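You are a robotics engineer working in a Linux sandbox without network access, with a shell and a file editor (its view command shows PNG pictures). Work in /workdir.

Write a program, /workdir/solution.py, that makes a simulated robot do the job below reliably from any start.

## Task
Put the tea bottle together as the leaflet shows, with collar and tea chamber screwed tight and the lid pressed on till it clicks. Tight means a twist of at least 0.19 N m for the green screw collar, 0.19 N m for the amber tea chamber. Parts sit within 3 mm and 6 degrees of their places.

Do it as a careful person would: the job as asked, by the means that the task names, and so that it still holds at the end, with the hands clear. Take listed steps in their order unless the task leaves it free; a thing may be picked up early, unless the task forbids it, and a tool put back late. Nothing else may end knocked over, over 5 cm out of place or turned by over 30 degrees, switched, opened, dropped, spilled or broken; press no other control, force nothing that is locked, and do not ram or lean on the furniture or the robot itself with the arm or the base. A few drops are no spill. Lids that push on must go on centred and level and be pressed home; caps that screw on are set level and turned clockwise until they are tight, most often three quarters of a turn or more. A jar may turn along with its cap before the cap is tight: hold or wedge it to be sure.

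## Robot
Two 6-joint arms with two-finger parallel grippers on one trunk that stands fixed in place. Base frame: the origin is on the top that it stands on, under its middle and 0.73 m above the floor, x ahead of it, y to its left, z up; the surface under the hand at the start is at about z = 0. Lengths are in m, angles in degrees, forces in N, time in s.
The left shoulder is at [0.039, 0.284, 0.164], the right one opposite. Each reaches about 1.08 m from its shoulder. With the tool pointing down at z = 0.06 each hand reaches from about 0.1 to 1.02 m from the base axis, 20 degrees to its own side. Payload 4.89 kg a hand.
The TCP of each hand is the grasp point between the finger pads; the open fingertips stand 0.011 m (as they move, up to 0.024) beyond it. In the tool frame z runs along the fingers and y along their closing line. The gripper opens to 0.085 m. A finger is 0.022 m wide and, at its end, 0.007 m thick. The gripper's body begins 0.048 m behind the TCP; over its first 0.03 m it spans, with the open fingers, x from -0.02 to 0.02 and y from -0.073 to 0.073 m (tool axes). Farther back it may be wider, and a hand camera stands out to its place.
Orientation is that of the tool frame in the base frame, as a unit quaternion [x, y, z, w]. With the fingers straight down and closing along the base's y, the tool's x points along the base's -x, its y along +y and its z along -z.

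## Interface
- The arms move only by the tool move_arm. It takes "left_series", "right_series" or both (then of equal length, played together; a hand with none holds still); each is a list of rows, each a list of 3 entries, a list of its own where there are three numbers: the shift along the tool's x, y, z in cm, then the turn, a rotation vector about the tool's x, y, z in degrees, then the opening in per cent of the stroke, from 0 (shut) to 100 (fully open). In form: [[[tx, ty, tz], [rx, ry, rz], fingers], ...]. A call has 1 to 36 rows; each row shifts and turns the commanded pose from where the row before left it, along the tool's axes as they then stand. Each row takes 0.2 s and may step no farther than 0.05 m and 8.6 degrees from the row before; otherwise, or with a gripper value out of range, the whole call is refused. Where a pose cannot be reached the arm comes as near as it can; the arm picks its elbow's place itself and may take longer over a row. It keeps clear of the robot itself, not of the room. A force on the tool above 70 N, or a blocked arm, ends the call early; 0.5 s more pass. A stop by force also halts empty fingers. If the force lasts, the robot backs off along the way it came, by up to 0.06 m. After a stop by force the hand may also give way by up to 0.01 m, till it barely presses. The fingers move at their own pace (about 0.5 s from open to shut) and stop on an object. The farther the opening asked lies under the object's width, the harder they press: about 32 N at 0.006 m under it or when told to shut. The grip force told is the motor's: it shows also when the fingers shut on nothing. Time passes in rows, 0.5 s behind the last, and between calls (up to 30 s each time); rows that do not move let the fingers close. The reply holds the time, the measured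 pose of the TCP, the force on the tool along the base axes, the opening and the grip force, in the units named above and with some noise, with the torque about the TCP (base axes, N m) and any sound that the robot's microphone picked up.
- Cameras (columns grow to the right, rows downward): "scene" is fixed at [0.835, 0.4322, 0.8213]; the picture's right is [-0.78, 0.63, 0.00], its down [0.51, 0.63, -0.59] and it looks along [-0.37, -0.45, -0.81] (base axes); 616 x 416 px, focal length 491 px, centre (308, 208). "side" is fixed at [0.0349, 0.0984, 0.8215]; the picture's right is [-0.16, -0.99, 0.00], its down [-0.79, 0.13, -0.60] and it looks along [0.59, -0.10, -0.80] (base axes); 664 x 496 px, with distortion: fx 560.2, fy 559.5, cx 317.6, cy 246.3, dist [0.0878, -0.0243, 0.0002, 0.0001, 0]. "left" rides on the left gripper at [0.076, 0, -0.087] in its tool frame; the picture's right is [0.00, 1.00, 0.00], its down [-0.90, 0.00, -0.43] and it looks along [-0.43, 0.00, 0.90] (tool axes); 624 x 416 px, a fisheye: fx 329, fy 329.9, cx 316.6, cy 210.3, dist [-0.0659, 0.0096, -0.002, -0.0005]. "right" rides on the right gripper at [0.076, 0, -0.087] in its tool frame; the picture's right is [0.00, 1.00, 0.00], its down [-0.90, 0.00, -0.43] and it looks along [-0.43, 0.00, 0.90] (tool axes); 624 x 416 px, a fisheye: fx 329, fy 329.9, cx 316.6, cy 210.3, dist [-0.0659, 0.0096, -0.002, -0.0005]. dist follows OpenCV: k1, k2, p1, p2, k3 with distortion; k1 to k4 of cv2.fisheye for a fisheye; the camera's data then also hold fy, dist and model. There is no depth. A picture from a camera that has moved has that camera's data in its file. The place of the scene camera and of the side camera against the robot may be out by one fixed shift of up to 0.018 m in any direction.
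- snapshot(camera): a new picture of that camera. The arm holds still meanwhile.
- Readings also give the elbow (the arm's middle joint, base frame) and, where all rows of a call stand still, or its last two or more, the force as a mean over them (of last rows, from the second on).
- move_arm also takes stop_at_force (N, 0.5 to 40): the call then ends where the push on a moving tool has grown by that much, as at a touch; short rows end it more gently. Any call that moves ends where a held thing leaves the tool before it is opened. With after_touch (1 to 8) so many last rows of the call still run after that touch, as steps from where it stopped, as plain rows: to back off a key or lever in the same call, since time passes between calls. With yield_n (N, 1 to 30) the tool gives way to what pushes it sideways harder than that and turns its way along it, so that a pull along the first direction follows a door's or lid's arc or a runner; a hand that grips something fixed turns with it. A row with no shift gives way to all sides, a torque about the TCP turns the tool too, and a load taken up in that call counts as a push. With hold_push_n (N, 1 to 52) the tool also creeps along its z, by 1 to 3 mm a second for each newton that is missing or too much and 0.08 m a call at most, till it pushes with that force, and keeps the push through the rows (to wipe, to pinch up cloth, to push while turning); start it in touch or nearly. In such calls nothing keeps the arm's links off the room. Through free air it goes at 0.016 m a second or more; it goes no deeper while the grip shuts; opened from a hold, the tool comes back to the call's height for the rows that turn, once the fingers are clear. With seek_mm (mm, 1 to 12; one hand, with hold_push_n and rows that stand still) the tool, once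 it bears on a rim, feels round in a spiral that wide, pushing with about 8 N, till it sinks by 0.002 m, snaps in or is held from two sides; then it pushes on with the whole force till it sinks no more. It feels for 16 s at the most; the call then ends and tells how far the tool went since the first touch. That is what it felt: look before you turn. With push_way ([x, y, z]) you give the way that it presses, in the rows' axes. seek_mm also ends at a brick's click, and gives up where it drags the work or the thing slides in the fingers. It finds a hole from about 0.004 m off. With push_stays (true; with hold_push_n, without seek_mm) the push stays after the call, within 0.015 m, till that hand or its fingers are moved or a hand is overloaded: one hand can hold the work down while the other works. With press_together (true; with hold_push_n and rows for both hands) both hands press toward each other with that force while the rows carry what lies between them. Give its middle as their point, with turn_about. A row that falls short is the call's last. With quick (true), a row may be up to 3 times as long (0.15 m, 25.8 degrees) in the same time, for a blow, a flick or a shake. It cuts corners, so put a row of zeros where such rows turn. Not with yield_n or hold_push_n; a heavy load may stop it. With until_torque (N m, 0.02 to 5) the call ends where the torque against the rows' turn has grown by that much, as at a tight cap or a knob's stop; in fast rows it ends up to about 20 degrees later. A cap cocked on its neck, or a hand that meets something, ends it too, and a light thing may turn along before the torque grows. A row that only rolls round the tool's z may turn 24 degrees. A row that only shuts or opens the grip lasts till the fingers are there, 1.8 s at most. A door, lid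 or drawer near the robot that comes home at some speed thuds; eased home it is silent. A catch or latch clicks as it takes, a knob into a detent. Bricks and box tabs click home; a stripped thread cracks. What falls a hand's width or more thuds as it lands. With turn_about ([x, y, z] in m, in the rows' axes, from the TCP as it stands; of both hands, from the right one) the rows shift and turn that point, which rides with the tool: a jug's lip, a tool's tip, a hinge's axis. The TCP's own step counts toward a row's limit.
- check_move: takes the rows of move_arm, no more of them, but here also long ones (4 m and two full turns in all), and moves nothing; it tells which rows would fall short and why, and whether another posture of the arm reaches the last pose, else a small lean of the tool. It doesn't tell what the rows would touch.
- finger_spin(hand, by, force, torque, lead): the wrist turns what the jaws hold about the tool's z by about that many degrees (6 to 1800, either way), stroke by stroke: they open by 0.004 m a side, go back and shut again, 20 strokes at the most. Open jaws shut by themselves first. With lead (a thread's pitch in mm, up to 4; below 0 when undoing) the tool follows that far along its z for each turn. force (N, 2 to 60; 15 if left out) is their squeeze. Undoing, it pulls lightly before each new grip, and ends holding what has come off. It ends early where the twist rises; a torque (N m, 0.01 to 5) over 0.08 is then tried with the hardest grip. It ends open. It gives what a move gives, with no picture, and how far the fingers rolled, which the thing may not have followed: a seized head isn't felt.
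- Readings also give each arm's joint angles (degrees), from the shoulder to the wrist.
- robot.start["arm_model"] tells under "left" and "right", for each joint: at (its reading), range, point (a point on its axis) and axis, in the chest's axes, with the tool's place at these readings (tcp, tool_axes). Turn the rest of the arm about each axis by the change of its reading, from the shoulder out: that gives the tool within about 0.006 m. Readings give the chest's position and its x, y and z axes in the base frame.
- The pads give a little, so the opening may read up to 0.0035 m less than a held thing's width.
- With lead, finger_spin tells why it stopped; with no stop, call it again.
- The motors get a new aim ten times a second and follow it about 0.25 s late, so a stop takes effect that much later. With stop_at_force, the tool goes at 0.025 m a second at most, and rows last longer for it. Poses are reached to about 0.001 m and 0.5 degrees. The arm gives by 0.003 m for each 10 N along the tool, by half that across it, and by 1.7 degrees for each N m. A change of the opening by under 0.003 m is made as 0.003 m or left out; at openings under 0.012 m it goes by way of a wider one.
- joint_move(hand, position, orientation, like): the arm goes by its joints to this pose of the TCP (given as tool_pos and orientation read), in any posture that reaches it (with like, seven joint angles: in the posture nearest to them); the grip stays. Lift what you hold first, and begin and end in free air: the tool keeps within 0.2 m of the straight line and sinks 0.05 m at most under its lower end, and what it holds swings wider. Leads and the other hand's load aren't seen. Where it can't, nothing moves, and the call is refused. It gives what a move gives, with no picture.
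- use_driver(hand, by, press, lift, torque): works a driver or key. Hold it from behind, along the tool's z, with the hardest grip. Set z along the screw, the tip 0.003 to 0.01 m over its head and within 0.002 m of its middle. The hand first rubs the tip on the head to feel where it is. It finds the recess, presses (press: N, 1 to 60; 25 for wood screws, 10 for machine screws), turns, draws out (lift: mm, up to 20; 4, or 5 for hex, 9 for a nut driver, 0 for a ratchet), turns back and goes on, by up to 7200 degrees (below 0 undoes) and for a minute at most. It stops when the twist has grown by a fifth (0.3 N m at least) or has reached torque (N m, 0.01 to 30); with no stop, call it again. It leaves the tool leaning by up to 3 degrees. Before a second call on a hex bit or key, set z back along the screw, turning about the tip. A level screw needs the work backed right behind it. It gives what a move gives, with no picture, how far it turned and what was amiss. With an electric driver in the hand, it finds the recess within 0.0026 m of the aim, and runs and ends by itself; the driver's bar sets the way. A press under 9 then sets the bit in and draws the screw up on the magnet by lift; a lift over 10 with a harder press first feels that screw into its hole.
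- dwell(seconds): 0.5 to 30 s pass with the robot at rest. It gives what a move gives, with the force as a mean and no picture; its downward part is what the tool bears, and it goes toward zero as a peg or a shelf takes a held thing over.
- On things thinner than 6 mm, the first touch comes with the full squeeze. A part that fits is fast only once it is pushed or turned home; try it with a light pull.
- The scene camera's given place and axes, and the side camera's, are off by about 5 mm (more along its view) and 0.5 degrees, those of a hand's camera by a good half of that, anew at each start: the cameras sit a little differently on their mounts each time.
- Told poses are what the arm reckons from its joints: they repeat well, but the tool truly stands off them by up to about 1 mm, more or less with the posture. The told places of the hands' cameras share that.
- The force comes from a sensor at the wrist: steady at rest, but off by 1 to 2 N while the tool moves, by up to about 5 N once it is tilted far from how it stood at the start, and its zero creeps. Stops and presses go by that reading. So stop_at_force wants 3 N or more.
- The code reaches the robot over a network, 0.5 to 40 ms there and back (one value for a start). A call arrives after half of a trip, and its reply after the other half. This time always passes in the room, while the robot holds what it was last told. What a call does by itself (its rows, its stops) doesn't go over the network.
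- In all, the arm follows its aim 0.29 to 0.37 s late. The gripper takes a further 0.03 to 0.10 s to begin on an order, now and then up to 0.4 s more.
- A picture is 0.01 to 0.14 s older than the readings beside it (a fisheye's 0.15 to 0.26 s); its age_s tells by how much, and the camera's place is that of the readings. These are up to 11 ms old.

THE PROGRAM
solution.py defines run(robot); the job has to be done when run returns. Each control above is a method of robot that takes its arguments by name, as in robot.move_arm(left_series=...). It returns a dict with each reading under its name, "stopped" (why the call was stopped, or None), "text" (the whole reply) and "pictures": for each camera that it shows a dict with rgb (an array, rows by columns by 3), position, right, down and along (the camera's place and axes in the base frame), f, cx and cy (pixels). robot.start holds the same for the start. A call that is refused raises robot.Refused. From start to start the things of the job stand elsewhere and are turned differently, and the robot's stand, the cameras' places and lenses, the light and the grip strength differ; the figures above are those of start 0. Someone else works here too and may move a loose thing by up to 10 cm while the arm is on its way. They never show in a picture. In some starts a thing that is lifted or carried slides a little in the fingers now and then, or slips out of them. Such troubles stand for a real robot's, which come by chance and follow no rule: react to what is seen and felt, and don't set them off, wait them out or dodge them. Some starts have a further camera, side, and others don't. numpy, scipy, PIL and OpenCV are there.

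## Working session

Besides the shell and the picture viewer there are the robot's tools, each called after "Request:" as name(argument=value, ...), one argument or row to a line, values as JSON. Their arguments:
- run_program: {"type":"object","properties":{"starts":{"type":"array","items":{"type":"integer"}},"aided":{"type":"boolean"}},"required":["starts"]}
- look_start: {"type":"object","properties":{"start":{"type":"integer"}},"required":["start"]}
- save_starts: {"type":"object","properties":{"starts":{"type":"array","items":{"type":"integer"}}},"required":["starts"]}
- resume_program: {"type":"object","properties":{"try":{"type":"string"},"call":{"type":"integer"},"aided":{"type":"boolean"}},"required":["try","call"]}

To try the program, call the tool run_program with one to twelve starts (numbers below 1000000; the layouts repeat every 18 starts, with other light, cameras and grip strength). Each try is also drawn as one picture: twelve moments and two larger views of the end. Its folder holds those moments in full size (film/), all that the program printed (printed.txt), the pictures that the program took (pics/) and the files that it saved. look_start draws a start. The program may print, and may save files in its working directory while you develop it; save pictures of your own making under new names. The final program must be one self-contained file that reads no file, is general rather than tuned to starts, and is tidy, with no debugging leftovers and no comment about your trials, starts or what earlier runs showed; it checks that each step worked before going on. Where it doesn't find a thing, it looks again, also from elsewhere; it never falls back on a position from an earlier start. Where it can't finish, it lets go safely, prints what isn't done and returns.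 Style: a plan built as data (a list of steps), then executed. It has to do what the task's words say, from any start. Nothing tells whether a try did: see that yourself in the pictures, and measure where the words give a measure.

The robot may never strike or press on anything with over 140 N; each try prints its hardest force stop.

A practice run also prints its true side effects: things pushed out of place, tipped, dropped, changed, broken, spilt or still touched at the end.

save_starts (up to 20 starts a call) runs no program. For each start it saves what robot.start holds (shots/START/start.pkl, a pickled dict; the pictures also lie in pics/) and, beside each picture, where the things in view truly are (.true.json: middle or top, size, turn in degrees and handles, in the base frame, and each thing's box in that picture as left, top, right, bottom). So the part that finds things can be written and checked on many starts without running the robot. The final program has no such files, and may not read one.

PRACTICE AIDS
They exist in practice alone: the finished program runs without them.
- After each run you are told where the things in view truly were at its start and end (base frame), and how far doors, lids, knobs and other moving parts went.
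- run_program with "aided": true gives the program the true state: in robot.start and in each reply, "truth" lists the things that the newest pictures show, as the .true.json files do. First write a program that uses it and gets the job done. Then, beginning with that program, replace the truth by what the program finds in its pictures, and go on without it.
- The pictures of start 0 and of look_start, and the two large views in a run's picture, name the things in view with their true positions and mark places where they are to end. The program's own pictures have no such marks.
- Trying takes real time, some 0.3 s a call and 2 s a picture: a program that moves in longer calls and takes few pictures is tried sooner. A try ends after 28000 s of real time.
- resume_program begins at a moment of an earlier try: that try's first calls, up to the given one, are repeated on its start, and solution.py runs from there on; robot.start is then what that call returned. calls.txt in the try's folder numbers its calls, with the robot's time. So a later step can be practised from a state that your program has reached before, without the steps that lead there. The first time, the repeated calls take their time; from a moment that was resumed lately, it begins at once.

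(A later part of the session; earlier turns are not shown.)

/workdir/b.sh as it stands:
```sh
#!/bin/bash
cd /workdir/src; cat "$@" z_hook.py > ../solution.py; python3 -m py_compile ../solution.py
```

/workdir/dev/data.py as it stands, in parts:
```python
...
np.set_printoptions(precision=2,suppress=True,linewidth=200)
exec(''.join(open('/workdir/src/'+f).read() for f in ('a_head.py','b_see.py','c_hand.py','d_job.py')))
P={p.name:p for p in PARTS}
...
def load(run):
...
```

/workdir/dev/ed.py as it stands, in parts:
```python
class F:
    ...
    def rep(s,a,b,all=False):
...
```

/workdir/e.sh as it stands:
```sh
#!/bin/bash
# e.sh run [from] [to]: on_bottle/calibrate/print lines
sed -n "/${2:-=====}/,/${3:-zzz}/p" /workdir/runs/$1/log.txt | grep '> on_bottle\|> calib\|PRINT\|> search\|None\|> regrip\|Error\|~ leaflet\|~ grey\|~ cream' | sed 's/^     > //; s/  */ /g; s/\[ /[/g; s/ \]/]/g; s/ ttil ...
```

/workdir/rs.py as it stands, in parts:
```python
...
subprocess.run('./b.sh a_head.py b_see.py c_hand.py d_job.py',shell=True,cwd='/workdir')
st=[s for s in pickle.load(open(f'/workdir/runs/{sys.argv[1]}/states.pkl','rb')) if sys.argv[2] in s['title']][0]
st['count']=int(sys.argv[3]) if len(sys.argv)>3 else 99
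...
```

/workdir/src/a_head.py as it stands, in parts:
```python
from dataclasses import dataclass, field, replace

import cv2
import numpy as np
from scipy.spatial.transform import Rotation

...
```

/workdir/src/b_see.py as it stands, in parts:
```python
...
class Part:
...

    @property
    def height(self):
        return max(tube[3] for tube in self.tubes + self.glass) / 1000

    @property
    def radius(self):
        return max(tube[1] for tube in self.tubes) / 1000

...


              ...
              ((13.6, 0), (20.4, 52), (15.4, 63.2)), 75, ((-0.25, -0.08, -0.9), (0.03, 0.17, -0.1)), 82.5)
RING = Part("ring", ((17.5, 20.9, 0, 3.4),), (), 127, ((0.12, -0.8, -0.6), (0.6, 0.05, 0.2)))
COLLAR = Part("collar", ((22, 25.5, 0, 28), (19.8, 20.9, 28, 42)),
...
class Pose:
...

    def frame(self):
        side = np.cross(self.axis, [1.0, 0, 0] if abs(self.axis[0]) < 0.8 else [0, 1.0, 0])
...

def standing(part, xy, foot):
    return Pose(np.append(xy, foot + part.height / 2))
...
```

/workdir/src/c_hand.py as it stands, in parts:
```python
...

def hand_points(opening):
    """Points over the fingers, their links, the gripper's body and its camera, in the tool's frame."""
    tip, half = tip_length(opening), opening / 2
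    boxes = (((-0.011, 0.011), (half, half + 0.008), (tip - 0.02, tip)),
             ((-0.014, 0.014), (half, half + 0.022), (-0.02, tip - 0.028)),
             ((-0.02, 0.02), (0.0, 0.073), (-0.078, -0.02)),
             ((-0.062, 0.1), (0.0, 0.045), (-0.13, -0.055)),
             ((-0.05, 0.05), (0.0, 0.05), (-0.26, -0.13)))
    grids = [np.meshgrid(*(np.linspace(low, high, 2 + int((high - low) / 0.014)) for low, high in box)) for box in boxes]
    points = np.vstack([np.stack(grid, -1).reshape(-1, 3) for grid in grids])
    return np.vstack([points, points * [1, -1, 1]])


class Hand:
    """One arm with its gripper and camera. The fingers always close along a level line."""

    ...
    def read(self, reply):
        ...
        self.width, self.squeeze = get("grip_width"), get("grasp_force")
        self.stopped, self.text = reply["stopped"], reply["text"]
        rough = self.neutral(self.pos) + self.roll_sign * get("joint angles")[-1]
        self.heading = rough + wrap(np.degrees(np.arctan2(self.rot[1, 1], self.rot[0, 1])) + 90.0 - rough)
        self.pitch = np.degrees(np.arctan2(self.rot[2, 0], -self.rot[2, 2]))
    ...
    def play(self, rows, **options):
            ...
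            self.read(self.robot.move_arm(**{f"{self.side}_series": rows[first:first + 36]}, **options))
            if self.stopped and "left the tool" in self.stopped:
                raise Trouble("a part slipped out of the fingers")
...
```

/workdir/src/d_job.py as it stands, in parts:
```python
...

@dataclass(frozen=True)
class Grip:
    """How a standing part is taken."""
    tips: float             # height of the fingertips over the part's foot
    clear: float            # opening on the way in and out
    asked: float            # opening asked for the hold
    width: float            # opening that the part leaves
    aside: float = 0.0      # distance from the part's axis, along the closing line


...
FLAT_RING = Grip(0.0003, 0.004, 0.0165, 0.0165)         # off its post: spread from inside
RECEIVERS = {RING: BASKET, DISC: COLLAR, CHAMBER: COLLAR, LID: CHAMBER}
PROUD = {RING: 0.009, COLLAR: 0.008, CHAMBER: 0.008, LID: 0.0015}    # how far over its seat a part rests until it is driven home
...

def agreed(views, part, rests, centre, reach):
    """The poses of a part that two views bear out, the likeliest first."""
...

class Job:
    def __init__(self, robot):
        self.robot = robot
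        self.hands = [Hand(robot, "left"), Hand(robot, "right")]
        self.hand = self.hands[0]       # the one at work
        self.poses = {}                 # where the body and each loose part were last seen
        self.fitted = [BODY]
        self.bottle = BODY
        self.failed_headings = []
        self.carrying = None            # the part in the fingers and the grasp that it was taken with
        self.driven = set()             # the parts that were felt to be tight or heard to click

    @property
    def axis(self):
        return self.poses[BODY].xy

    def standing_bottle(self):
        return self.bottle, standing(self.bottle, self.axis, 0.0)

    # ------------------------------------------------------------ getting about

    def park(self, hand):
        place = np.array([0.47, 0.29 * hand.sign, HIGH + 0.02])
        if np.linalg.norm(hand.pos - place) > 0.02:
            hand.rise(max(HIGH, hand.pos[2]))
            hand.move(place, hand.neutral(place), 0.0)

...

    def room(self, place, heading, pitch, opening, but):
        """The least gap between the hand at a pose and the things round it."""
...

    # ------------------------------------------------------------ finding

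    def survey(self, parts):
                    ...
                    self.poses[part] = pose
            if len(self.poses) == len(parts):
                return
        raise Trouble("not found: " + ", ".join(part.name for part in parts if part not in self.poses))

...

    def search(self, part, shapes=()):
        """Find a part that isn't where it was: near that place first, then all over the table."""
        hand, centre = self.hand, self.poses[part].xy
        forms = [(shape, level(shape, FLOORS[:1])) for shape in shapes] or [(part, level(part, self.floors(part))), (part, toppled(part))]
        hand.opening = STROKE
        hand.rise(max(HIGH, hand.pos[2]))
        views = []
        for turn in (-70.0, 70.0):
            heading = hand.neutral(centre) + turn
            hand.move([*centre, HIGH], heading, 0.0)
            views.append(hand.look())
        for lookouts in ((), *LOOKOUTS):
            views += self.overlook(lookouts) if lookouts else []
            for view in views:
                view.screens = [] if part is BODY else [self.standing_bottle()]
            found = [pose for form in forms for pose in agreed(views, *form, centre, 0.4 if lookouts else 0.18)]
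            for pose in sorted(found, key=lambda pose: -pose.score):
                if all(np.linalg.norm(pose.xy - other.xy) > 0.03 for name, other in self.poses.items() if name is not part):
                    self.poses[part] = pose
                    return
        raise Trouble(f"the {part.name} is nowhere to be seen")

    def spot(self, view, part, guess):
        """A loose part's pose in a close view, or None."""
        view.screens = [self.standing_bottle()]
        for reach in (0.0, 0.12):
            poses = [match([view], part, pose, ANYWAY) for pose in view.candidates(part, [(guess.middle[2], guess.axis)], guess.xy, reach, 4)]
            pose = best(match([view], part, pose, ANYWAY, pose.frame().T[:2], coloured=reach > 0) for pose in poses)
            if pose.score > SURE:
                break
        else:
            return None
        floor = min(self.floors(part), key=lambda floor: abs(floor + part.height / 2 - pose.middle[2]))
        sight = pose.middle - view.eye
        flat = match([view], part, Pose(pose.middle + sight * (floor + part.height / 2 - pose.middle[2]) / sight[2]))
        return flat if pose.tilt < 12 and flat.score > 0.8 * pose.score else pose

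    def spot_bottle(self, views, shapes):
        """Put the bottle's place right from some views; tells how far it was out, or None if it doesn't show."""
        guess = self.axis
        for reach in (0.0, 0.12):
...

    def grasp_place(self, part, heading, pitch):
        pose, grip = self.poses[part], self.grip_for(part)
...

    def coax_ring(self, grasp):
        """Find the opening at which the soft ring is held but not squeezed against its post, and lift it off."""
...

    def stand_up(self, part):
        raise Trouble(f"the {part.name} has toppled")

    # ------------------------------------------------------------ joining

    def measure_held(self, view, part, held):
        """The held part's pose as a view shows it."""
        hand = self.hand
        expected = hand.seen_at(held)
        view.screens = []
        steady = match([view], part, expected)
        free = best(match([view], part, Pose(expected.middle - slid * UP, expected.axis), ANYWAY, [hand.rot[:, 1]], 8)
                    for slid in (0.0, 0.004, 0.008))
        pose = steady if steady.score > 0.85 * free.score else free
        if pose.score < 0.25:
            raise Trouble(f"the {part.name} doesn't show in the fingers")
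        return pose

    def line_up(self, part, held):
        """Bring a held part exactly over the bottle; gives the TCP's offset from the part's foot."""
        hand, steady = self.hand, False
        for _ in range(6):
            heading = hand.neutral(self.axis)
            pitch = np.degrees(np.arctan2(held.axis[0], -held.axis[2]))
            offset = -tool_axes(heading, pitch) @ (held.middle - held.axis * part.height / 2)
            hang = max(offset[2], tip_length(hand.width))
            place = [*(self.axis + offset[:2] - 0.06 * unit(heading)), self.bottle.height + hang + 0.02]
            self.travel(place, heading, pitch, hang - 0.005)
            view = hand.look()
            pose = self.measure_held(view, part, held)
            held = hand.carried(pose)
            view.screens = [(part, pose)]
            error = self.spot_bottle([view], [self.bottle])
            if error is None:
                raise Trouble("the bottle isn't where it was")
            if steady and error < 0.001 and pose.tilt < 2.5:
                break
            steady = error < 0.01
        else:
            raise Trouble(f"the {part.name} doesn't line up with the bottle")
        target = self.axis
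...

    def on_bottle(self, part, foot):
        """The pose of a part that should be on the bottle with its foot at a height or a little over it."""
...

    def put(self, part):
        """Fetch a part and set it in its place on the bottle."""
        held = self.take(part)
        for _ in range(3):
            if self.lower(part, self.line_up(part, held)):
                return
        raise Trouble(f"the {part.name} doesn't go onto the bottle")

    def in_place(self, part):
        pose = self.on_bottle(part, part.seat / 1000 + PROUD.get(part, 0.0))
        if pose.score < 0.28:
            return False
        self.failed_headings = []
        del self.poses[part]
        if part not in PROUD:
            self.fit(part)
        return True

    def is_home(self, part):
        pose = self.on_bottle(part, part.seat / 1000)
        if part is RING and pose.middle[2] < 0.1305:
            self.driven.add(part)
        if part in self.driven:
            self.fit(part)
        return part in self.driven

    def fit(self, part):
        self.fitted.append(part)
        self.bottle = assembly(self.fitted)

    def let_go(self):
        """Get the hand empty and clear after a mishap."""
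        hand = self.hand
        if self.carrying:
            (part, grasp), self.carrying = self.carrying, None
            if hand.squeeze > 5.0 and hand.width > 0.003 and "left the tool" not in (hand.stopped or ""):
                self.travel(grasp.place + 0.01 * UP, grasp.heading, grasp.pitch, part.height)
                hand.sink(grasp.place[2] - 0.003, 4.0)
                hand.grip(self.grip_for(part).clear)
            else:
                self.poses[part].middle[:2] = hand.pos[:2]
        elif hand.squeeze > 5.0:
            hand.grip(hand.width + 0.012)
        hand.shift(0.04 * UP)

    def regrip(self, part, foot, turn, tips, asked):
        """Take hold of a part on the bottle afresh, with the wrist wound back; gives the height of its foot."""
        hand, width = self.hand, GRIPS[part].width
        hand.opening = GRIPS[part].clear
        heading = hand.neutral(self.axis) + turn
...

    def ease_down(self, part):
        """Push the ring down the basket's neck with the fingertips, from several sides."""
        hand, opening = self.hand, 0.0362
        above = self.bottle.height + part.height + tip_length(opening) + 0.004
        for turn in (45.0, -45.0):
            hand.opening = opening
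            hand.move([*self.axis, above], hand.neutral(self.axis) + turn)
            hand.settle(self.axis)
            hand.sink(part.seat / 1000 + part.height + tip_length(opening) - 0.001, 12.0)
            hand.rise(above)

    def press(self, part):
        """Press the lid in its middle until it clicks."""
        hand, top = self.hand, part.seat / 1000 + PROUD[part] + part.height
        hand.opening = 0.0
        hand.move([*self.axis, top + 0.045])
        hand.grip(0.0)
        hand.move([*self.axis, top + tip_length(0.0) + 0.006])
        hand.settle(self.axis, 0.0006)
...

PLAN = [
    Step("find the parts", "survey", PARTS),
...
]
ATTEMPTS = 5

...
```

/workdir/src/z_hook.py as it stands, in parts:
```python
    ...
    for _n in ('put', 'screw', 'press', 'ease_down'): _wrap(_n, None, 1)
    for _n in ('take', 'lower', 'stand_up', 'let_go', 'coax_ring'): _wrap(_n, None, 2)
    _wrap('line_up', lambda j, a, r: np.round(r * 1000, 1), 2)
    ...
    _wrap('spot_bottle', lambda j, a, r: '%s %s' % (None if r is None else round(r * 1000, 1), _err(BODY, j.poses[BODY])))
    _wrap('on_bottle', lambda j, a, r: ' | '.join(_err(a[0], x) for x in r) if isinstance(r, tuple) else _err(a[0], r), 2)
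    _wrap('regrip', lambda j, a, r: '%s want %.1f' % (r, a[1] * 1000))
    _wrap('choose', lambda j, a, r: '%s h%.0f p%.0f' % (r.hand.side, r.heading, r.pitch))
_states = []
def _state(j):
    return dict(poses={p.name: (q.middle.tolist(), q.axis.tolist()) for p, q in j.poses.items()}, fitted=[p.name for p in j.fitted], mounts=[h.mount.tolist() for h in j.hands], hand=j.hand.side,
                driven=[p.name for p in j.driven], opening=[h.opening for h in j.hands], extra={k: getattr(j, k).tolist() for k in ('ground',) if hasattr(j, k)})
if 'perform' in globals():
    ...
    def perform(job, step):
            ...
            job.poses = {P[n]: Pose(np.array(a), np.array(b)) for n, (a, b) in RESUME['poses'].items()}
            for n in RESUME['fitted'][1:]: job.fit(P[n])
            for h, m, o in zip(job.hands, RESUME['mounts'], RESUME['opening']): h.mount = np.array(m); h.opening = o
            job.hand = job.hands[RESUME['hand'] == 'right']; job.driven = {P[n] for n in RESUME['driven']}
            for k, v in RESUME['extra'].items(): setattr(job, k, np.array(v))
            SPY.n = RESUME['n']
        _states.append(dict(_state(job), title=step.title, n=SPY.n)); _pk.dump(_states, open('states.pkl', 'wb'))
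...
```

View /workdir/v/a.png

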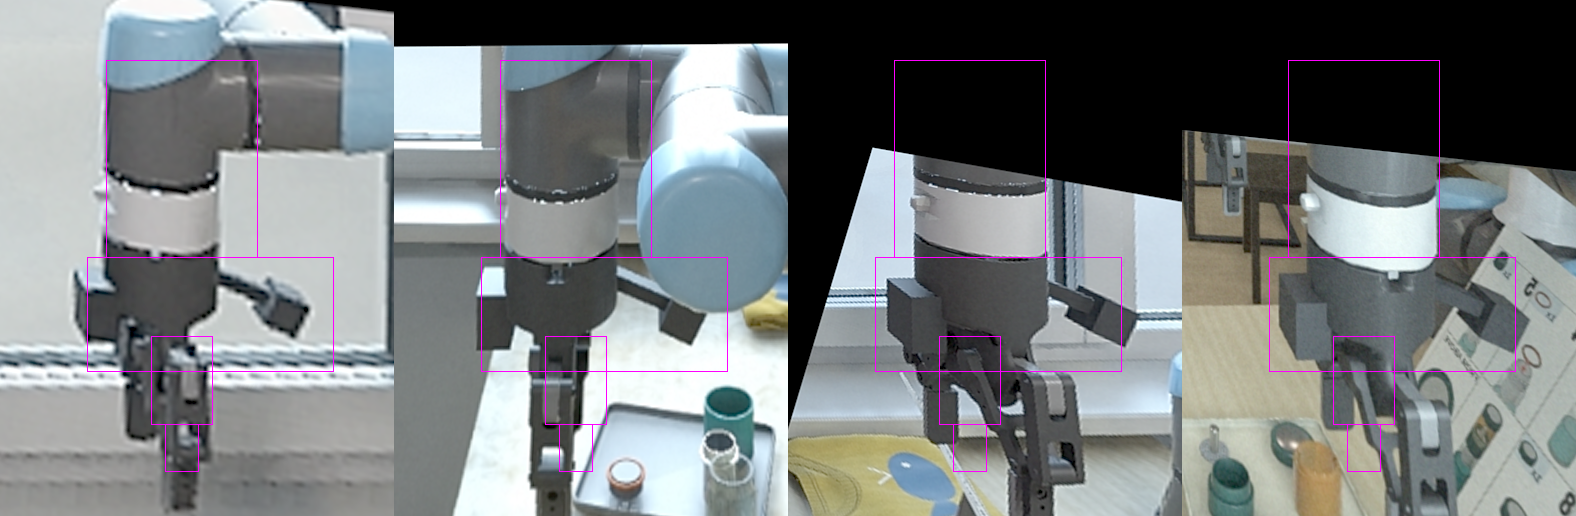

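```bash
cd /workdir/dev && python3 - <<'EOF'
from ed import F
f=F('b_see.py')
f.rep("((0.12, -0.8, -0.6), (0.6, 0.05, 0.2))","((0.12, -0.8, -1.3), (0.65, 0.05, 0.5))")
f.rep('''    def frame(self):''','''    @property
    def lean(self):
        """The heading toward which its top leans."""
        return np.degrees(np.arctan2(self.axis[1], self.axis[0]))

    def frame(self):''')
f.rep('''def standing(part, xy, foot):''','''def leaning(tilt, heading):
    return np.append(np.sin(np.radians(tilt)) * unit(heading), np.cos(np.radians(tilt)))


def standing(part, xy, foot):''')
f=F('c_hand.py')
f.span("def hand_points(opening):","class Hand:",'''@cache
def hand_points(opening):
    """Points over the fingers, their links, the gripper's body, its camera and the wrist, in the tool's frame."""
    tip, half = tip_length(opening), opening / 2
    boxes = (((-0.011, 0.011), (half, half + 0.008), (tip - 0.02, tip)),
             ((-0.014, 0.014), (half, half + 0.022), (-0.02, tip - 0.028)),
             ((-0.02, 0.02), (0.0, 0.073), (-0.078, -0.02)),
             ((-0.06, 0.098), (0.0, 0.035), (-0.125, -0.077)),
             ((-0.04, 0.04), (0.0, 0.04), (-0.28, -0.125)))
    grids = [np.meshgrid(*(np.linspace(low, high, 2 + int((high - low) / 0.014)) for low, high in box)) for box in boxes]
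    points = np.vstack([np.stack(grid, -1).reshape(-1, 3) for grid in grids])
    return np.vstack([points, points * [1, -1, 1]])


''')
f=F('a_head.py')
f.rep("from dataclasses import dataclass, field, replace\n","from dataclasses import dataclass, field, replace\nfrom functools import cache\n")
f.rep("from scipy.spatial.transform","from scipy.spatial import ConvexHull\nfrom scipy.spatial.transform")
f=F('d_job.py')
f.span("RECEIVERS = ","def agreed(",'''TURNING = {                                             # how a toppled part is taken: tips is where the pads' middle goes
    SLEEVE: Grip(0.027, 0.072, 0.030, 0.030),
    BASKET: Grip(0.031, 0.050, 0.022, 0.029),
    COLLAR: Grip(0.015, 0.066, 0.043, 0.051),
    DISC: Grip(0.001, 0.052, 0.030, 0.0374),
    CHAMBER: Grip(0.028, 0.066, 0.044, 0.052),
    LID: Grip(0.006, 0.068, 0.046, 0.054),
}
RECEIVERS = {RING: BASKET, DISC: COLLAR, CHAMBER: COLLAR, LID: CHAMBER}
PROUD = {RING: 0.009, COLLAR: 0.008, CHAMBER: 0.008, LID: 0.0015}   # how far over its seat a part rests at first
FLOORS = (0.0, 0.007)                                   # the table and a tray
RIM = 0.015                                             # the top of a tray's rim
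POST = 0.0196                                           # the shoulder of the ring's post
HIGH = 0.33                                             # over everything on the table
SURE = 0.36                                             # the rating from which a part counts as seen
LOOKOUTS = (((0.29, 0.14), (0.41, 0.14)), ((0.2, 0.22), (0.52, 0.22)), ((0.35, 0.03), (0.38, 0.28)))


@dataclass
class Grasp:
    """A pose of a hand at a part."""
    grip: Grip
    place: np.ndarray
    heading: float
    pitch: float
    cost: float = 0.0
    room: float = 0.0


def level(part, floors=FLOORS):
    return [(floor + part.height / 2, UP) for floor in floors]


def toppled(part):
    """The ways in which a part may rest after a fall: (height of its middle, axis), in groups of like poses."""
    groups = [[UP], [-UP], [leaning(part.lying, heading) for heading in range(0, 360, 15)]]
    return [[(np.mean(FLOORS) + part.depth(axis), axis) for axis in axes] for axes in groups]


''')
f.span("class Job:","    # ------------------------------------------------------------ getting about",'''class Job:
    def __init__(self, robot):
        self.robot = robot
        self.hands = [Hand(robot, "left"), Hand(robot, "right")]
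        self.hand = self.hands[0]       # the one at work
        self.homes = {}                 # where each part was found at first
        self.poses = {}                 # where the body and each part not yet fitted were last seen
        self.lost = set()               # parts that have left the fingers and haven't been seen since
        self.placed = set()             # parts seen to sit well on the bottle
        self.driven = set()             # parts felt to be tight or heard to click
        self.fitted = [BODY]
        self.bottle = BODY
        self.carrying = None            # the part in the fingers and the grasp that it was taken with
        self.tried_headings = []

    @property
    def axis(self):
        return self.poses[BODY].xy

    def standing_bottle(self):
        return self.bottle, standing(self.bottle, self.axis, 0.0)

    def is_on_bottle(self, part):
        return self.poses[part].middle[2] > 0.06 and np.linalg.norm(self.poses[part].xy - self.axis) < 0.03

''')
f.span("    def room(self","    # ------------------------------------------------------------ finding",'''    def room(self, grasp, part):
        """The least gap between the hand at a part and the things round it. Beyond the parts something tall may stand."""
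        own = hand_points(grasp.grip.clear)
        points = grasp.place + own @ tool_axes(grasp.heading, grasp.pitch).T
        sides = ConvexHull([pose.xy for pose in self.homes.values()]).equations
        beyond = (points[:, :2] @ sides[:, :2].T + sides[:, 2]).max(1)
        gap = min(0.015, (points[own[:, 2] < -0.03, 2] - RIM).min(),
                  max(0.001, (0.07 + 0.4 * points[:, 2] - beyond).min() / 10))
        things = [(other, pose) for other, pose in self.poses.items() if other not in (part, BODY)] + [(RING, self.homes[RING])] * (part is not RING)
        for thing, pose in things + [self.standing_bottle()] * (not self.is_on_bottle(part)):
            low = points[points[:, 2] < pose.middle[2] + thing.depth(-pose.axis) + 0.006]
            half = pose.axis[:2] * thing.height / 2
            for centre in (pose.xy - half / 2, pose.xy + half / 2):
                distances = np.linalg.norm(low[:, :2] - centre, axis=1)
                gap = min(gap, distances.min(initial=1.0) - thing.radius - np.linalg.norm(half) / 2)
        return gap

''')
f.rep('''            if len(self.poses) == len(parts):
''','''            if len(self.poses) == len(parts):
                self.homes = dict(self.poses)
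''')
f.span("    def search(self, part, shapes=()):","    def spot(self, view",'''    def search(self, part, shapes=()):
        """Find a part that isn't where it was: round that place first, then all over the table."""
        if part is BODY:
            forms = [(shape, level(shape, FLOORS[:1])) for shape in shapes]
        else:
            forms = [(part, rests) for rests in ([level(part, self.floors(part))] if part is RING else toppled(part))]

        def likeliest(views, centre, reach):
            found = []
            for view in views:
                view.screens = [] if part is BODY else [self.standing_bottle()]
            for shape, rests in forms:
                for pose in agreed(views, shape, rests, centre, reach)[:5]:
                    witnesses = sorted(views, key=lambda view: -view.trace(shape, pose)[3])[:max(2, sum(
                        view.trace(shape, pose)[3] > 0.7 for view in views))]
                    freedom = (LEVEL, ()) if part is BODY else (ANYWAY, pose.frame().T[:2])
                    found.append(match(witnesses, shape, pose, *freedom, 8, coloured=True))
            return best(pose for pose in found if all(
                np.linalg.norm(pose.xy - other.xy) > 0.025 for name, other in self.poses.items() if name is not part))

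        for lookouts in (None, *LOOKOUTS):
            centre = self.poses[part].xy
            if lookouts:
                hint = likeliest(self.overlook(lookouts), np.array([0.36, 0.0]), 0.45)
                if hint.score < 0.2:
                    continue
                centre = hint.xy
            pose = likeliest(self.circle(centre), centre, 0.16)
            if pose.score > 0.3:
                self.poses[part] = pose
                self.lost.discard(part)
                return
        raise Trouble(f"the {part.name} is nowhere to be seen")

    def circle(self, centre):
        """Views of a place from three sides."""
        hand = self.use(min(self.hands, key=lambda hand: np.linalg.norm(hand.base - centre)))
        hand.opening = STROKE
        views = []
        for heading in hand.neutral(centre) + np.array([-120.0, 0.0, 120.0]):
            self.travel([*centre, 0.25], heading)
            views.append(hand.look())
        return views

''')
f.span("    def grasp_place(self","    def coax_ring(",'''    def grasp_at(self, part, heading, pitch, cost=0.0):
        """The grasp of a part that stands or only leans."""
        pose, grip = self.poses[part], self.grip_for(part)
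        axes = tool_axes(heading, pitch)
        tips = pose.middle + pose.axis * (grip.tips - part.height / 2) + axes[:, 1] * grip.aside
        return Grasp(grip, tips - axes[:, 2] * tip_length(grip.width), heading, pitch, cost)

    def choose(self, part, grasps, hands=None):
        """Of some grasps, the one that has room, costs least and is within reach; its hand is then at work."""
        for grasp in grasps:
            grasp.room = self.room(grasp, part)
            grasp.cost -= grasp.room + 10 * min(grasp.room - 0.003, 0.0)
            grasp.cost += sum(0.004 for tried in self.tried_headings if abs(wrap(2 * (grasp.heading - tried))) < 50)
        for hand in hands or sorted(self.hands, key=lambda hand: np.linalg.norm(hand.base - grasps[0].place[:2])):
            self.use(hand)
            turns = [wrap(grasp.heading - hand.neutral(grasp.place)) for grasp in grasps]
            ranked = sorted(zip(turns, grasps), key=lambda entry: entry[1].cost + 2e-5 * abs(entry[0]))
            for turn, grasp in [entry for entry in ranked if abs(entry[0]) < 165][:40]:
                heading = hand.neutral(grasp.place) + turn
                if hand.reaches([(grasp.place + height * UP, heading, grasp.pitch) for height in (0.15, 0.05, 0.0)]):
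                    return replace(grasp, heading=heading)
        raise Trouble(f"the {part.name} is out of reach")

    def choose_grasp(self, part):
        pose = self.poses[part]
        if pose.tilt > 3:
            ways = [(pose.lean, -pose.tilt), (pose.lean + 180.0, pose.tilt)]
        else:
            pitches = (0.0, 14.0, 24.0) if part is DISC else (0.0, 10.0)
            ways = [(heading, pitch, 1e-4 * pitch) for heading in range(0, 360, 15) for pitch in pitches]
        return self.choose(part, [self.grasp_at(part, *way) for way in ways])

    def approach(self, part):
        """Hover over a part until two looks agree on where it is; gives the grasp for it."""
        grasp, last = None, None
        for _ in range(12):
            if part in self.lost:
                self.search(part)
            pose = self.poses[part]
            if self.is_on_bottle(part):
                return self.choose_grasp(part)
            grasp = grasp or (self.choose_grasp(part) if pose.tilt < 25 or part is RING else None)
            if part is not RING and (grasp is None or grasp.room < 0.0):
                self.stand_up(part)
                grasp, last = None, None
                continue
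            self.hand.opening = max(0.055, grasp.grip.clear)
            place = self.grasp_at(part, grasp.heading, grasp.pitch).place
            self.travel([*place[:2], pose.middle[2] + part.depth(-pose.axis) + 0.045], grasp.heading, grasp.pitch)
            seen = self.spot(self.hand.look(), part, pose)
            if seen is None:
                self.lost.add(part)
                grasp, last = None, None
                continue
            self.poses[part] = seen
            if last and np.linalg.norm(seen.middle - last.middle) < 0.002:
                return self.grasp_at(part, grasp.heading, grasp.pitch)
            if np.linalg.norm(seen.middle - pose.middle) > 0.01 or abs(seen.tilt - pose.tilt) > 4:
                grasp = None
            last = seen if grasp else None
        raise Trouble(f"no steady sight of the {part.name}")

    def take(self, part, grasp):
        """Pick a part up; gives its pose in the tool's frame."""
        hand, grip, pose = self.hand, grasp.grip, self.poses[part]
        self.tried_headings.append(grasp.heading)
        hand.opening = grip.clear
        top = pose.middle[2] + part.depth(-pose.axis)
        above = top + 0.005 + tip_length(grip.clear) + 0.011 * abs(np.sin(np.radians(grasp.pitch)))
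        self.travel([*grasp.place[:2], above], grasp.heading, grasp.pitch)
        hand.settle(grasp.place[:2], 0.0005)
        if grip is FLAT_RING:
            hand.sink(grasp.place[2] - 0.003, 3.0)
            hand.rise(hand.pos[2] + 0.0007)
        elif hand.sink(grasp.place[2], 4.0) and hand.pos[2] > grasp.place[2] + 0.003:
            raise Trouble(f"the fingers met something on their way down to the {part.name}")
        if grip is GRIPS[RING]:
            return self.coax_ring(grasp)
        hand.grip(grip.asked)
        if grip not in (FLAT_RING, TURNING[SLEEVE]) and not hand.holds(grip.width):
            raise Trouble(f"the fingers missed the {part.name}")
        self.carrying = part, grasp
        held = hand.carried(pose)
        held.middle[1], held.axis[1] = -grip.aside, 0.0
        held.axis /= np.linalg.norm(held.axis)
        return held

''')
f.span("    def stand_up(self, part):","    # ------------------------------------------------------------ joining",'''    def stand_up(self, part):
        """Move a toppled or hemmed-in part to a free place, turning it upright as far as the hand can swing."""
        pose, grip = self.poses[part], TURNING[part]
        pads = pose.middle + pose.axis * (grip.tips - part.height / 2)
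        floor = max(0.0, pose.middle[2] - part.depth(pose.axis))
        grasps = []
        for heading in (pose.lean, pose.lean + 180.0) if 25 < pose.tilt < 165 else range(0, 360, 15):
            lean = np.degrees(np.arctan2(pose.axis[:2] @ unit(heading), pose.axis[2]))
            for pitch in range(-50, 61, 5):
                axes = tool_axes(heading, pitch)
                tips = pads + 0.008 * axes[:, 2]
                tips -= axes[:, 2] * max(0.0, floor + 0.003 + 0.011 * abs(axes[2, 0]) - tips[2]) / -axes[2, 2]
                if (tips - pads) @ axes[:, 2] > 0.001:
                    upright = wrap(pitch + lean)
                    cost = 1e-3 * max(upright - 50, -40 - upright, 0.0) + 5e-5 * abs(pitch)
                    grasps.append(Grasp(grip, tips - axes[:, 2] * tip_length(grip.width), heading, pitch, cost))
        held = self.take(part, self.choose(part, grasps))
        hand = self.hand
        upright = np.degrees(np.arctan2(held.axis[0], -held.axis[2]))
        spots = [home.xy for other, home in self.homes.items() if other not in (BODY, RING) and all(
            np.linalg.norm(home.xy - there.xy) > 0.06 for name, there in self.poses.items() if name is not part)]
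        releases = []
        for spot in spots or [pose.xy]:
            for heading in range(0, 360, 15):
                for pitch in np.unique(np.clip(upright - np.sign(upright) * np.arange(0, 180, 5), -55, 65)):
                    axes = tool_axes(heading, pitch)
                    place = np.append(spot, FLOORS[1] + part.depth(axes @ held.axis)) - axes @ held.middle
                    cost = 1e-3 * abs(upright - pitch) + 0.02 * np.linalg.norm(spot - pose.xy)
                    releases.append(Grasp(grip, place, heading, pitch, cost))
        hand.shift(0.03 * UP)
        self.set_down(part, self.choose(part, releases, [hand]))
        self.poses[part] = hand.seen_at(held)
        self.lost.add(part)

    def set_down(self, part, grasp):
        hand = self.hand
        self.travel(grasp.place + 0.02 * UP, grasp.heading, grasp.pitch, 0.06)
        hand.sink(grasp.place[2] - 0.008, 3.0)
        hand.grip(grasp.grip.clear)
        self.carrying = None
        hand.shift(0.05 * UP, 0.02)

''')
f.rep('''        self.carrying = None
        hand.shift(0.015 * UP)''','''        self.lose(part)
        hand.shift(0.015 * UP)''')
f.span("    def on_bottle(self, part, foot):","    def fit(self, part):",'''    def put(self, part):
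        """Fetch a part and set it in its place on the bottle."""
        held = self.take(part, self.approach(part))
        for _ in range(3):
            if self.lower(part, self.line_up(part, held)):
                return
        raise Trouble(f"the {part.name} doesn't go onto the bottle")

    def inspect(self, part, foot):
        """Look for a part on the bottle with its foot near a height; gives how far it is aside, over that and tilted."""
        whole = assembly([*self.fitted, replace(part, seat=1000 * foot)])
        views = self.face_bottle([whole, self.bottle], [-50.0, 50.0])
        for view in views:
            view.screens = [self.standing_bottle()]
        middle = standing(part, self.axis, foot).middle
        for axes, heights in (([UP], (0.0, 0.005, 0.01)), ([leaning(tilt, heading) for tilt in (10, 25) for heading in range(0, 360, 60)], (-0.004, 0.004, 0.012))):
            pose = best(match(views, part, Pose(middle + over * UP, axis), ANYWAY, LEVEL, 8, coloured=part is RING)
                        for axis in axes for over in heights)
            if pose.score > 0.4:
                break
        if pose.score < 0.3:
            self.placed.discard(part)
            self.lose(part)
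            raise Trouble(f"the {part.name} isn't on the bottle")
        self.poses[part] = pose
        self.lost.discard(part)
        return np.linalg.norm(pose.xy - self.axis), pose.middle[2] - middle[2], pose.tilt

    def in_place(self, part):
        """Whether a part sits on the bottle as it should before it is driven home."""
        if np.linalg.norm(self.poses[part].xy - self.axis) > 0.08:
            return False
        aside, over, tilt = self.inspect(part, part.seat / 1000 + PROUD.get(part, 0.0))
        if part is RING:
            good = aside < 0.012 and tilt < 35
        else:
            good = aside < 0.0025 and abs(over) < 0.0025 and tilt < (2.5 if len(self.tried_headings) < 3 else 4.5)
        if good:
            self.tried_headings = []
            self.placed.add(part)
            if part not in PROUD:
                self.fit(part)
        return good

    def is_home(self, part):
        """Whether a part is down on its seat and was driven there."""
        aside, over, tilt = self.inspect(part, part.seat / 1000)
        if part is not RING and (aside > 0.003 or tilt > 4.5):
            self.placed.discard(part)
        elif over < 0.0025 and tilt < 4.5 and (part is RING or part in self.driven):
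            self.fit(part)
        return part in self.fitted

''')
f.span("    def fit(self, part):","    def regrip(",'''    def fit(self, part):
        del self.poses[part]
        self.fitted.append(part)
        self.bottle = assembly(self.fitted)

    def lose(self, part):
        """Note that a part has left the fingers where the hand is."""
        self.carrying = None
        self.poses[part] = Pose(np.append(self.hand.pos[:2], 0.0))
        self.lost.add(part)

    def let_go(self):
        """Get the hand empty and clear after a mishap."""
        hand = self.hand
        if self.carrying and not hand.dropped:
            return self.set_down(*self.carrying)
        if self.carrying:
            self.lose(self.carrying[0])
        if hand.squeeze > 5.0:
            hand.grip(hand.width + 0.012)
        hand.shift(0.04 * UP)

''')
f.span("    def ease_down(self, part):","    def press(",'''    def ease_down(self, part):
        """Push the ring down the basket's neck with the fingertips, from two sides; if it hangs askew, gather it first."""
        hand, pose, seat = self.hand, self.poses[part], part.seat / 1000
        above = self.bottle.height + 0.035
        askew = np.linalg.norm(pose.xy - self.axis) > 0.0015 or pose.tilt > 15
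        for gather, turn in [(True, 45.0), (True, -45.0)] * bool(askew) + [(False, -45.0), (False, 45.0)]:
            hand.opening = 0.068 if gather else 0.0362
            hand.move([*self.axis, above], hand.neutral(self.axis) + turn)
            hand.settle(self.axis, 0.0005)
            if gather:
                hand.sink(seat + 0.002 + tip_length(0.042), 4.0)
                hand.grip(0.0425)
                hand.grip(0.055)
            else:
                hand.sink(seat + part.height + tip_length(hand.opening) - 0.007, 15.0)
            hand.rise(above)

''')
f.span("@dataclass(frozen=True)\nclass Step:","PLAN = [",'''@dataclass(frozen=True)
class Step:
    title: str
    action: str             # the job's method that does it
    subject: object
    check: str = ""         # the job's method that looks whether it worked, unless the action sees that itself


''')
f.span("ATTEMPTS = 5",None,'''ATTEMPTS = 6


def attempt(job, step, method):
    """Call one of a step's methods; after a mishap the hand lets go and backs away."""
    try:
        return getattr(job, method)(step.subject) in (None, True)
    except (Trouble, job.robot.Refused) as trouble:
        print(f"{step.title}: {trouble}")
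    for _ in range(3):
        with suppress(Trouble, job.robot.Refused):
            job.let_go()
            break
    return False


def perform(job, step):
    worked = attempt(job, step, step.action)
    return attempt(job, step, step.check) if step.check else worked


def run(robot):
    job, index, attempts = Job(robot), 0, [0] * len(PLAN)
    while index < len(PLAN) and attempts[index] < ATTEMPTS:
        step = PLAN[index]
        attempts[index] += 1
        if perform(job, step):
            index += 1
        elif step.check == "is_home" and step.subject not in job.placed:
            index -= 1
    for hand in job.hands:
        with suppress(Trouble, robot.Refused):
            job.park(hand)
    left = [step.title for step in PLAN[index:]]
    print("not done: " + "; ".join(left) if left else "the bottle is put together")
''')
f=F('a_head.py'); f.rep("from dataclasses","from contextlib import suppress\nfrom dataclasses")
f=F('c_hand.py')
f.rep('''        self.stopped, self.text = reply["stopped"], reply["text"]
''','''        self.stopped, self.text = reply["stopped"], reply["text"]
        self.dropped = "left the tool" in (self.stopped or "")
''')
f.rep('''            if self.stopped and "left the tool" in self.stopped:''','''            if self.dropped:''')
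f=F('z_hook.py')
f.rep("_wrap('on_bottle', lambda j, a, r: ' | '.join(_err(a[0], x) for x in r) if isinstance(r, tuple) else _err(a[0], r), 2)","_wrap('inspect', lambda j, a, r: '%s | %.1f %.1f' % (_err(a[0], j.poses[a[0]]), r[0] * 1000, r[1] * 1000), 2)")
f.rep("_wrap('choose', lambda j, a, r: '%s h%.0f p%.0f' % (r.hand.side, r.heading, r.pitch))","_wrap('choose', lambda j, a, r: '%s h%.0f p%.0f room %.1f at %s' % (j.hand.side, r.heading, r.pitch, r.room * 1000, np.round(r.place * 1000)))")
f.rep("('take', 'lower',","('approach', 'take', 'lower', 'set_down',")
f.rep("extra={k: getattr(j, k).tolist() for k in ('ground',) if hasattr(j, k)})","homes={p.name: q.middle.tolist() for p, q in j.homes.items()}, lost=[p.name for p in j.lost], placed=[p.name for p in j.placed])")
f.rep("            for k, v in RESUME['extra'].items(): setattr(job, k, np.array(v))\n","            job.homes = {P[n]: Pose(np.array(a)) for n, a in RESUME['homes'].items()}; job.lost = {P[n] for n in RESUME['lost']}; job.placed = {P[n] for n in RESUME['placed']}\n")
f.rep("for n in RESUME['fitted'][1:]: job.fit(P[n])","for n in RESUME['fitted'][1:]: job.poses[P[n]] = None; job.fit(P[n])")
EOF
cd ..; sed -i "s/> on_bottle/> inspect/; s/s\/on_bottle \/\//s\/inspect \/\//" e.sh; sed -i "s/sys.argv\[2\] in s\['title'\]\]\[0\]/sys.argv[2] in s['title']][int(sys.argv[4]) if len(sys.argv)>4 else 0]/" rs.py;  ./b.sh a_head.py b_see.py c_hand.py d_job.py; cd dev; cat > t1.py <<'EOF'
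from data import *
import time,json
st=pickle.load(open('/workdir/runs/027_start3/states.pkl','rb'))[3]
class R:
    start=pickle.load(open('/workdir/shots/3/start.pkl','rb'))
j=Job(R); j.poses={P[n]:Pose(np.array(a)) for n,(a,b) in st['poses'].items()}; j.homes=dict(j.poses)
for part in PARTS[1:]:
    t=time.time(); print(part.name,[int(1000*j.room(j.grasp_at(part,h,0),part)) for h in range(0,360,15)],round(time.time()-t,3))
EOF
python3 t1.py
```

```text
sleeve [-2, 0, 1, 1, 1, 1, 1, 1, 1, 1, 1, 1, 1, 1, 1, 1, 1, 2, 4, 5, 5, 4, -1, -2] 0.019
basket [4, 3, 4, 4, 4, 4, 4, 4, 4, 5, 6, 7, 7, 7, 5, 4, 4, 4, 4, 4, 4, 4, 3, 3] 0.015
ring [1, 1, 1, 1, 1, 1, 1, 1, 1, 1, 1, 1, 1, 1, 1, 1, 1, 1, 1, 1, 2, 3, 3, 2] 0.015
collar [5, 4, 3, 2, 1, -1, 1, -1, 1, 1, 1, 1, 1, 1, 1, 2, 1, -1, 1, -1, 1, 2, 3, 4] 0.018
disc [2, 2, 2, 3, 2, 2, 2, 2, 2, 2, 1, 1, 2, 1, 1, 2, 1, 1, 2, 1, 1, 2, 2, 2] 0.018
chamber [3, 2, 3, 4, 3, 3, 3, 3, 3, 4, 6, 6, 6, 6, 5, 4, 3, 3, 3, 3, 3, 3, 2, 3] 0.016
lid [-20, -23, -8, 2, 1, 1, 1, 1, 1, 2, -5, -24, -20, -23, -8, 2, 1, 1, 1, 1, 1, 1, -5, -24] 0.019
```

```bash
cd /workdir/dev && python3 - <<'EOF'
from ed import F
f=F('d_job.py')
f.span("    def room(self","    # ------------------------------------------------------------ finding",'''    def room(self, grasp, part):
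        """The least gap between the hand at a part and the things round it."""
        points = grasp.points()
        things = [(other, pose) for other, pose in self.poses.items() if other not in (part, BODY)]
        if part is not RING:
            things.append((RING, self.homes[RING]))     # its post
        if not self.is_on_bottle(part):
            things.append(self.standing_bottle())
        gap = min(0.015, points[hand_points(grasp.grip.clear)[:, 2] < -0.03, 2].min() - RIM)
        for thing, pose in things:
            low = points[points[:, 2] < pose.middle[2] + thing.depth(-pose.axis) + 0.006]
            half = pose.axis[:2] * thing.height / 2
            for centre in (pose.xy - half / 2, pose.xy + half / 2):
                distances = np.linalg.norm(low[:, :2] - centre, axis=1)
                gap = min(gap, distances.min(initial=1.0) - thing.radius - np.linalg.norm(half) / 2)
        return gap

    def overhang(self, grasp):
        """How far the hand would stand out, low down, beyond the area of the parts, where the leaflet may be."""
        points = grasp.points()
        sides = ConvexHull([pose.xy for pose in self.homes.values()]).equations
        beyond = (points[:, :2] @ sides[:, :2].T + sides[:, 2]).max(1)
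        return max(0.0, (beyond - 0.06 - 0.4 * points[:, 2]).max())

''')
f.rep('''    room: float = 0.0

''','''    room: float = 0.0

    def points(self):
        return self.place + hand_points(self.grip.clear) @ tool_axes(self.heading, self.pitch).T

''')
f.rep("grasp.cost -= grasp.room + 10 * min(grasp.room - 0.003, 0.0)","grasp.cost += 10 * max(0.003 - grasp.room, 0.0) - grasp.room + 20 * self.overhang(grasp) ** 2")
EOF
python3 t1.py; cd ..; ./b.sh a_head.py b_see.py c_hand.py d_job.py
```

```text
sleeve [-2, 0, 13, 15, 15, 15, 15, 15, 15, 15, 15, 15, 15, 15, 15, 15, 15, 15, 15, 15, 15, 9, -1, -2] 0.013
basket [13, 13, 15, 15, 15, 15, 15, 15, 15, 15, 12, 14, 13, 13, 15, 15, 15, 15, 15, 15, 15, 15, 12, 14] 0.011
ring [15, 15, 15, 15, 5, 6, 5, 8, 15, 15, 15, 15, 15, 15, 15, 15, 5, 6, 5, 8, 15, 15, 15, 15] 0.013
collar [15, 15, 15, 15, 8, -1, 1, -1, 5, 15, 15, 15, 15, 15, 15, 15, 8, -1, 1, -1, 5, 15, 15, 15] 0.012
disc [12, 10, 10, 15, 15, 15, 15, 15, 15, 15, 11, 10, 12, 10, 10, 15, 15, 15, 15, 15, 15, 15, 11, 10] 0.016
chamber [15, 15, 15, 15, 15, 15, 15, 15, 15, 15, 15, 15, 15, 15, 15, 15, 15, 15, 15, 15, 15, 15, 15, 15] 0.014
lid [-20, -23, -8, 7, 15, 15, 15, 15, 15, 9, -5, -24, -20, -23, -8, 7, 15, 15, 15, 15, 15, 9, -5, -24] 0.013
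```

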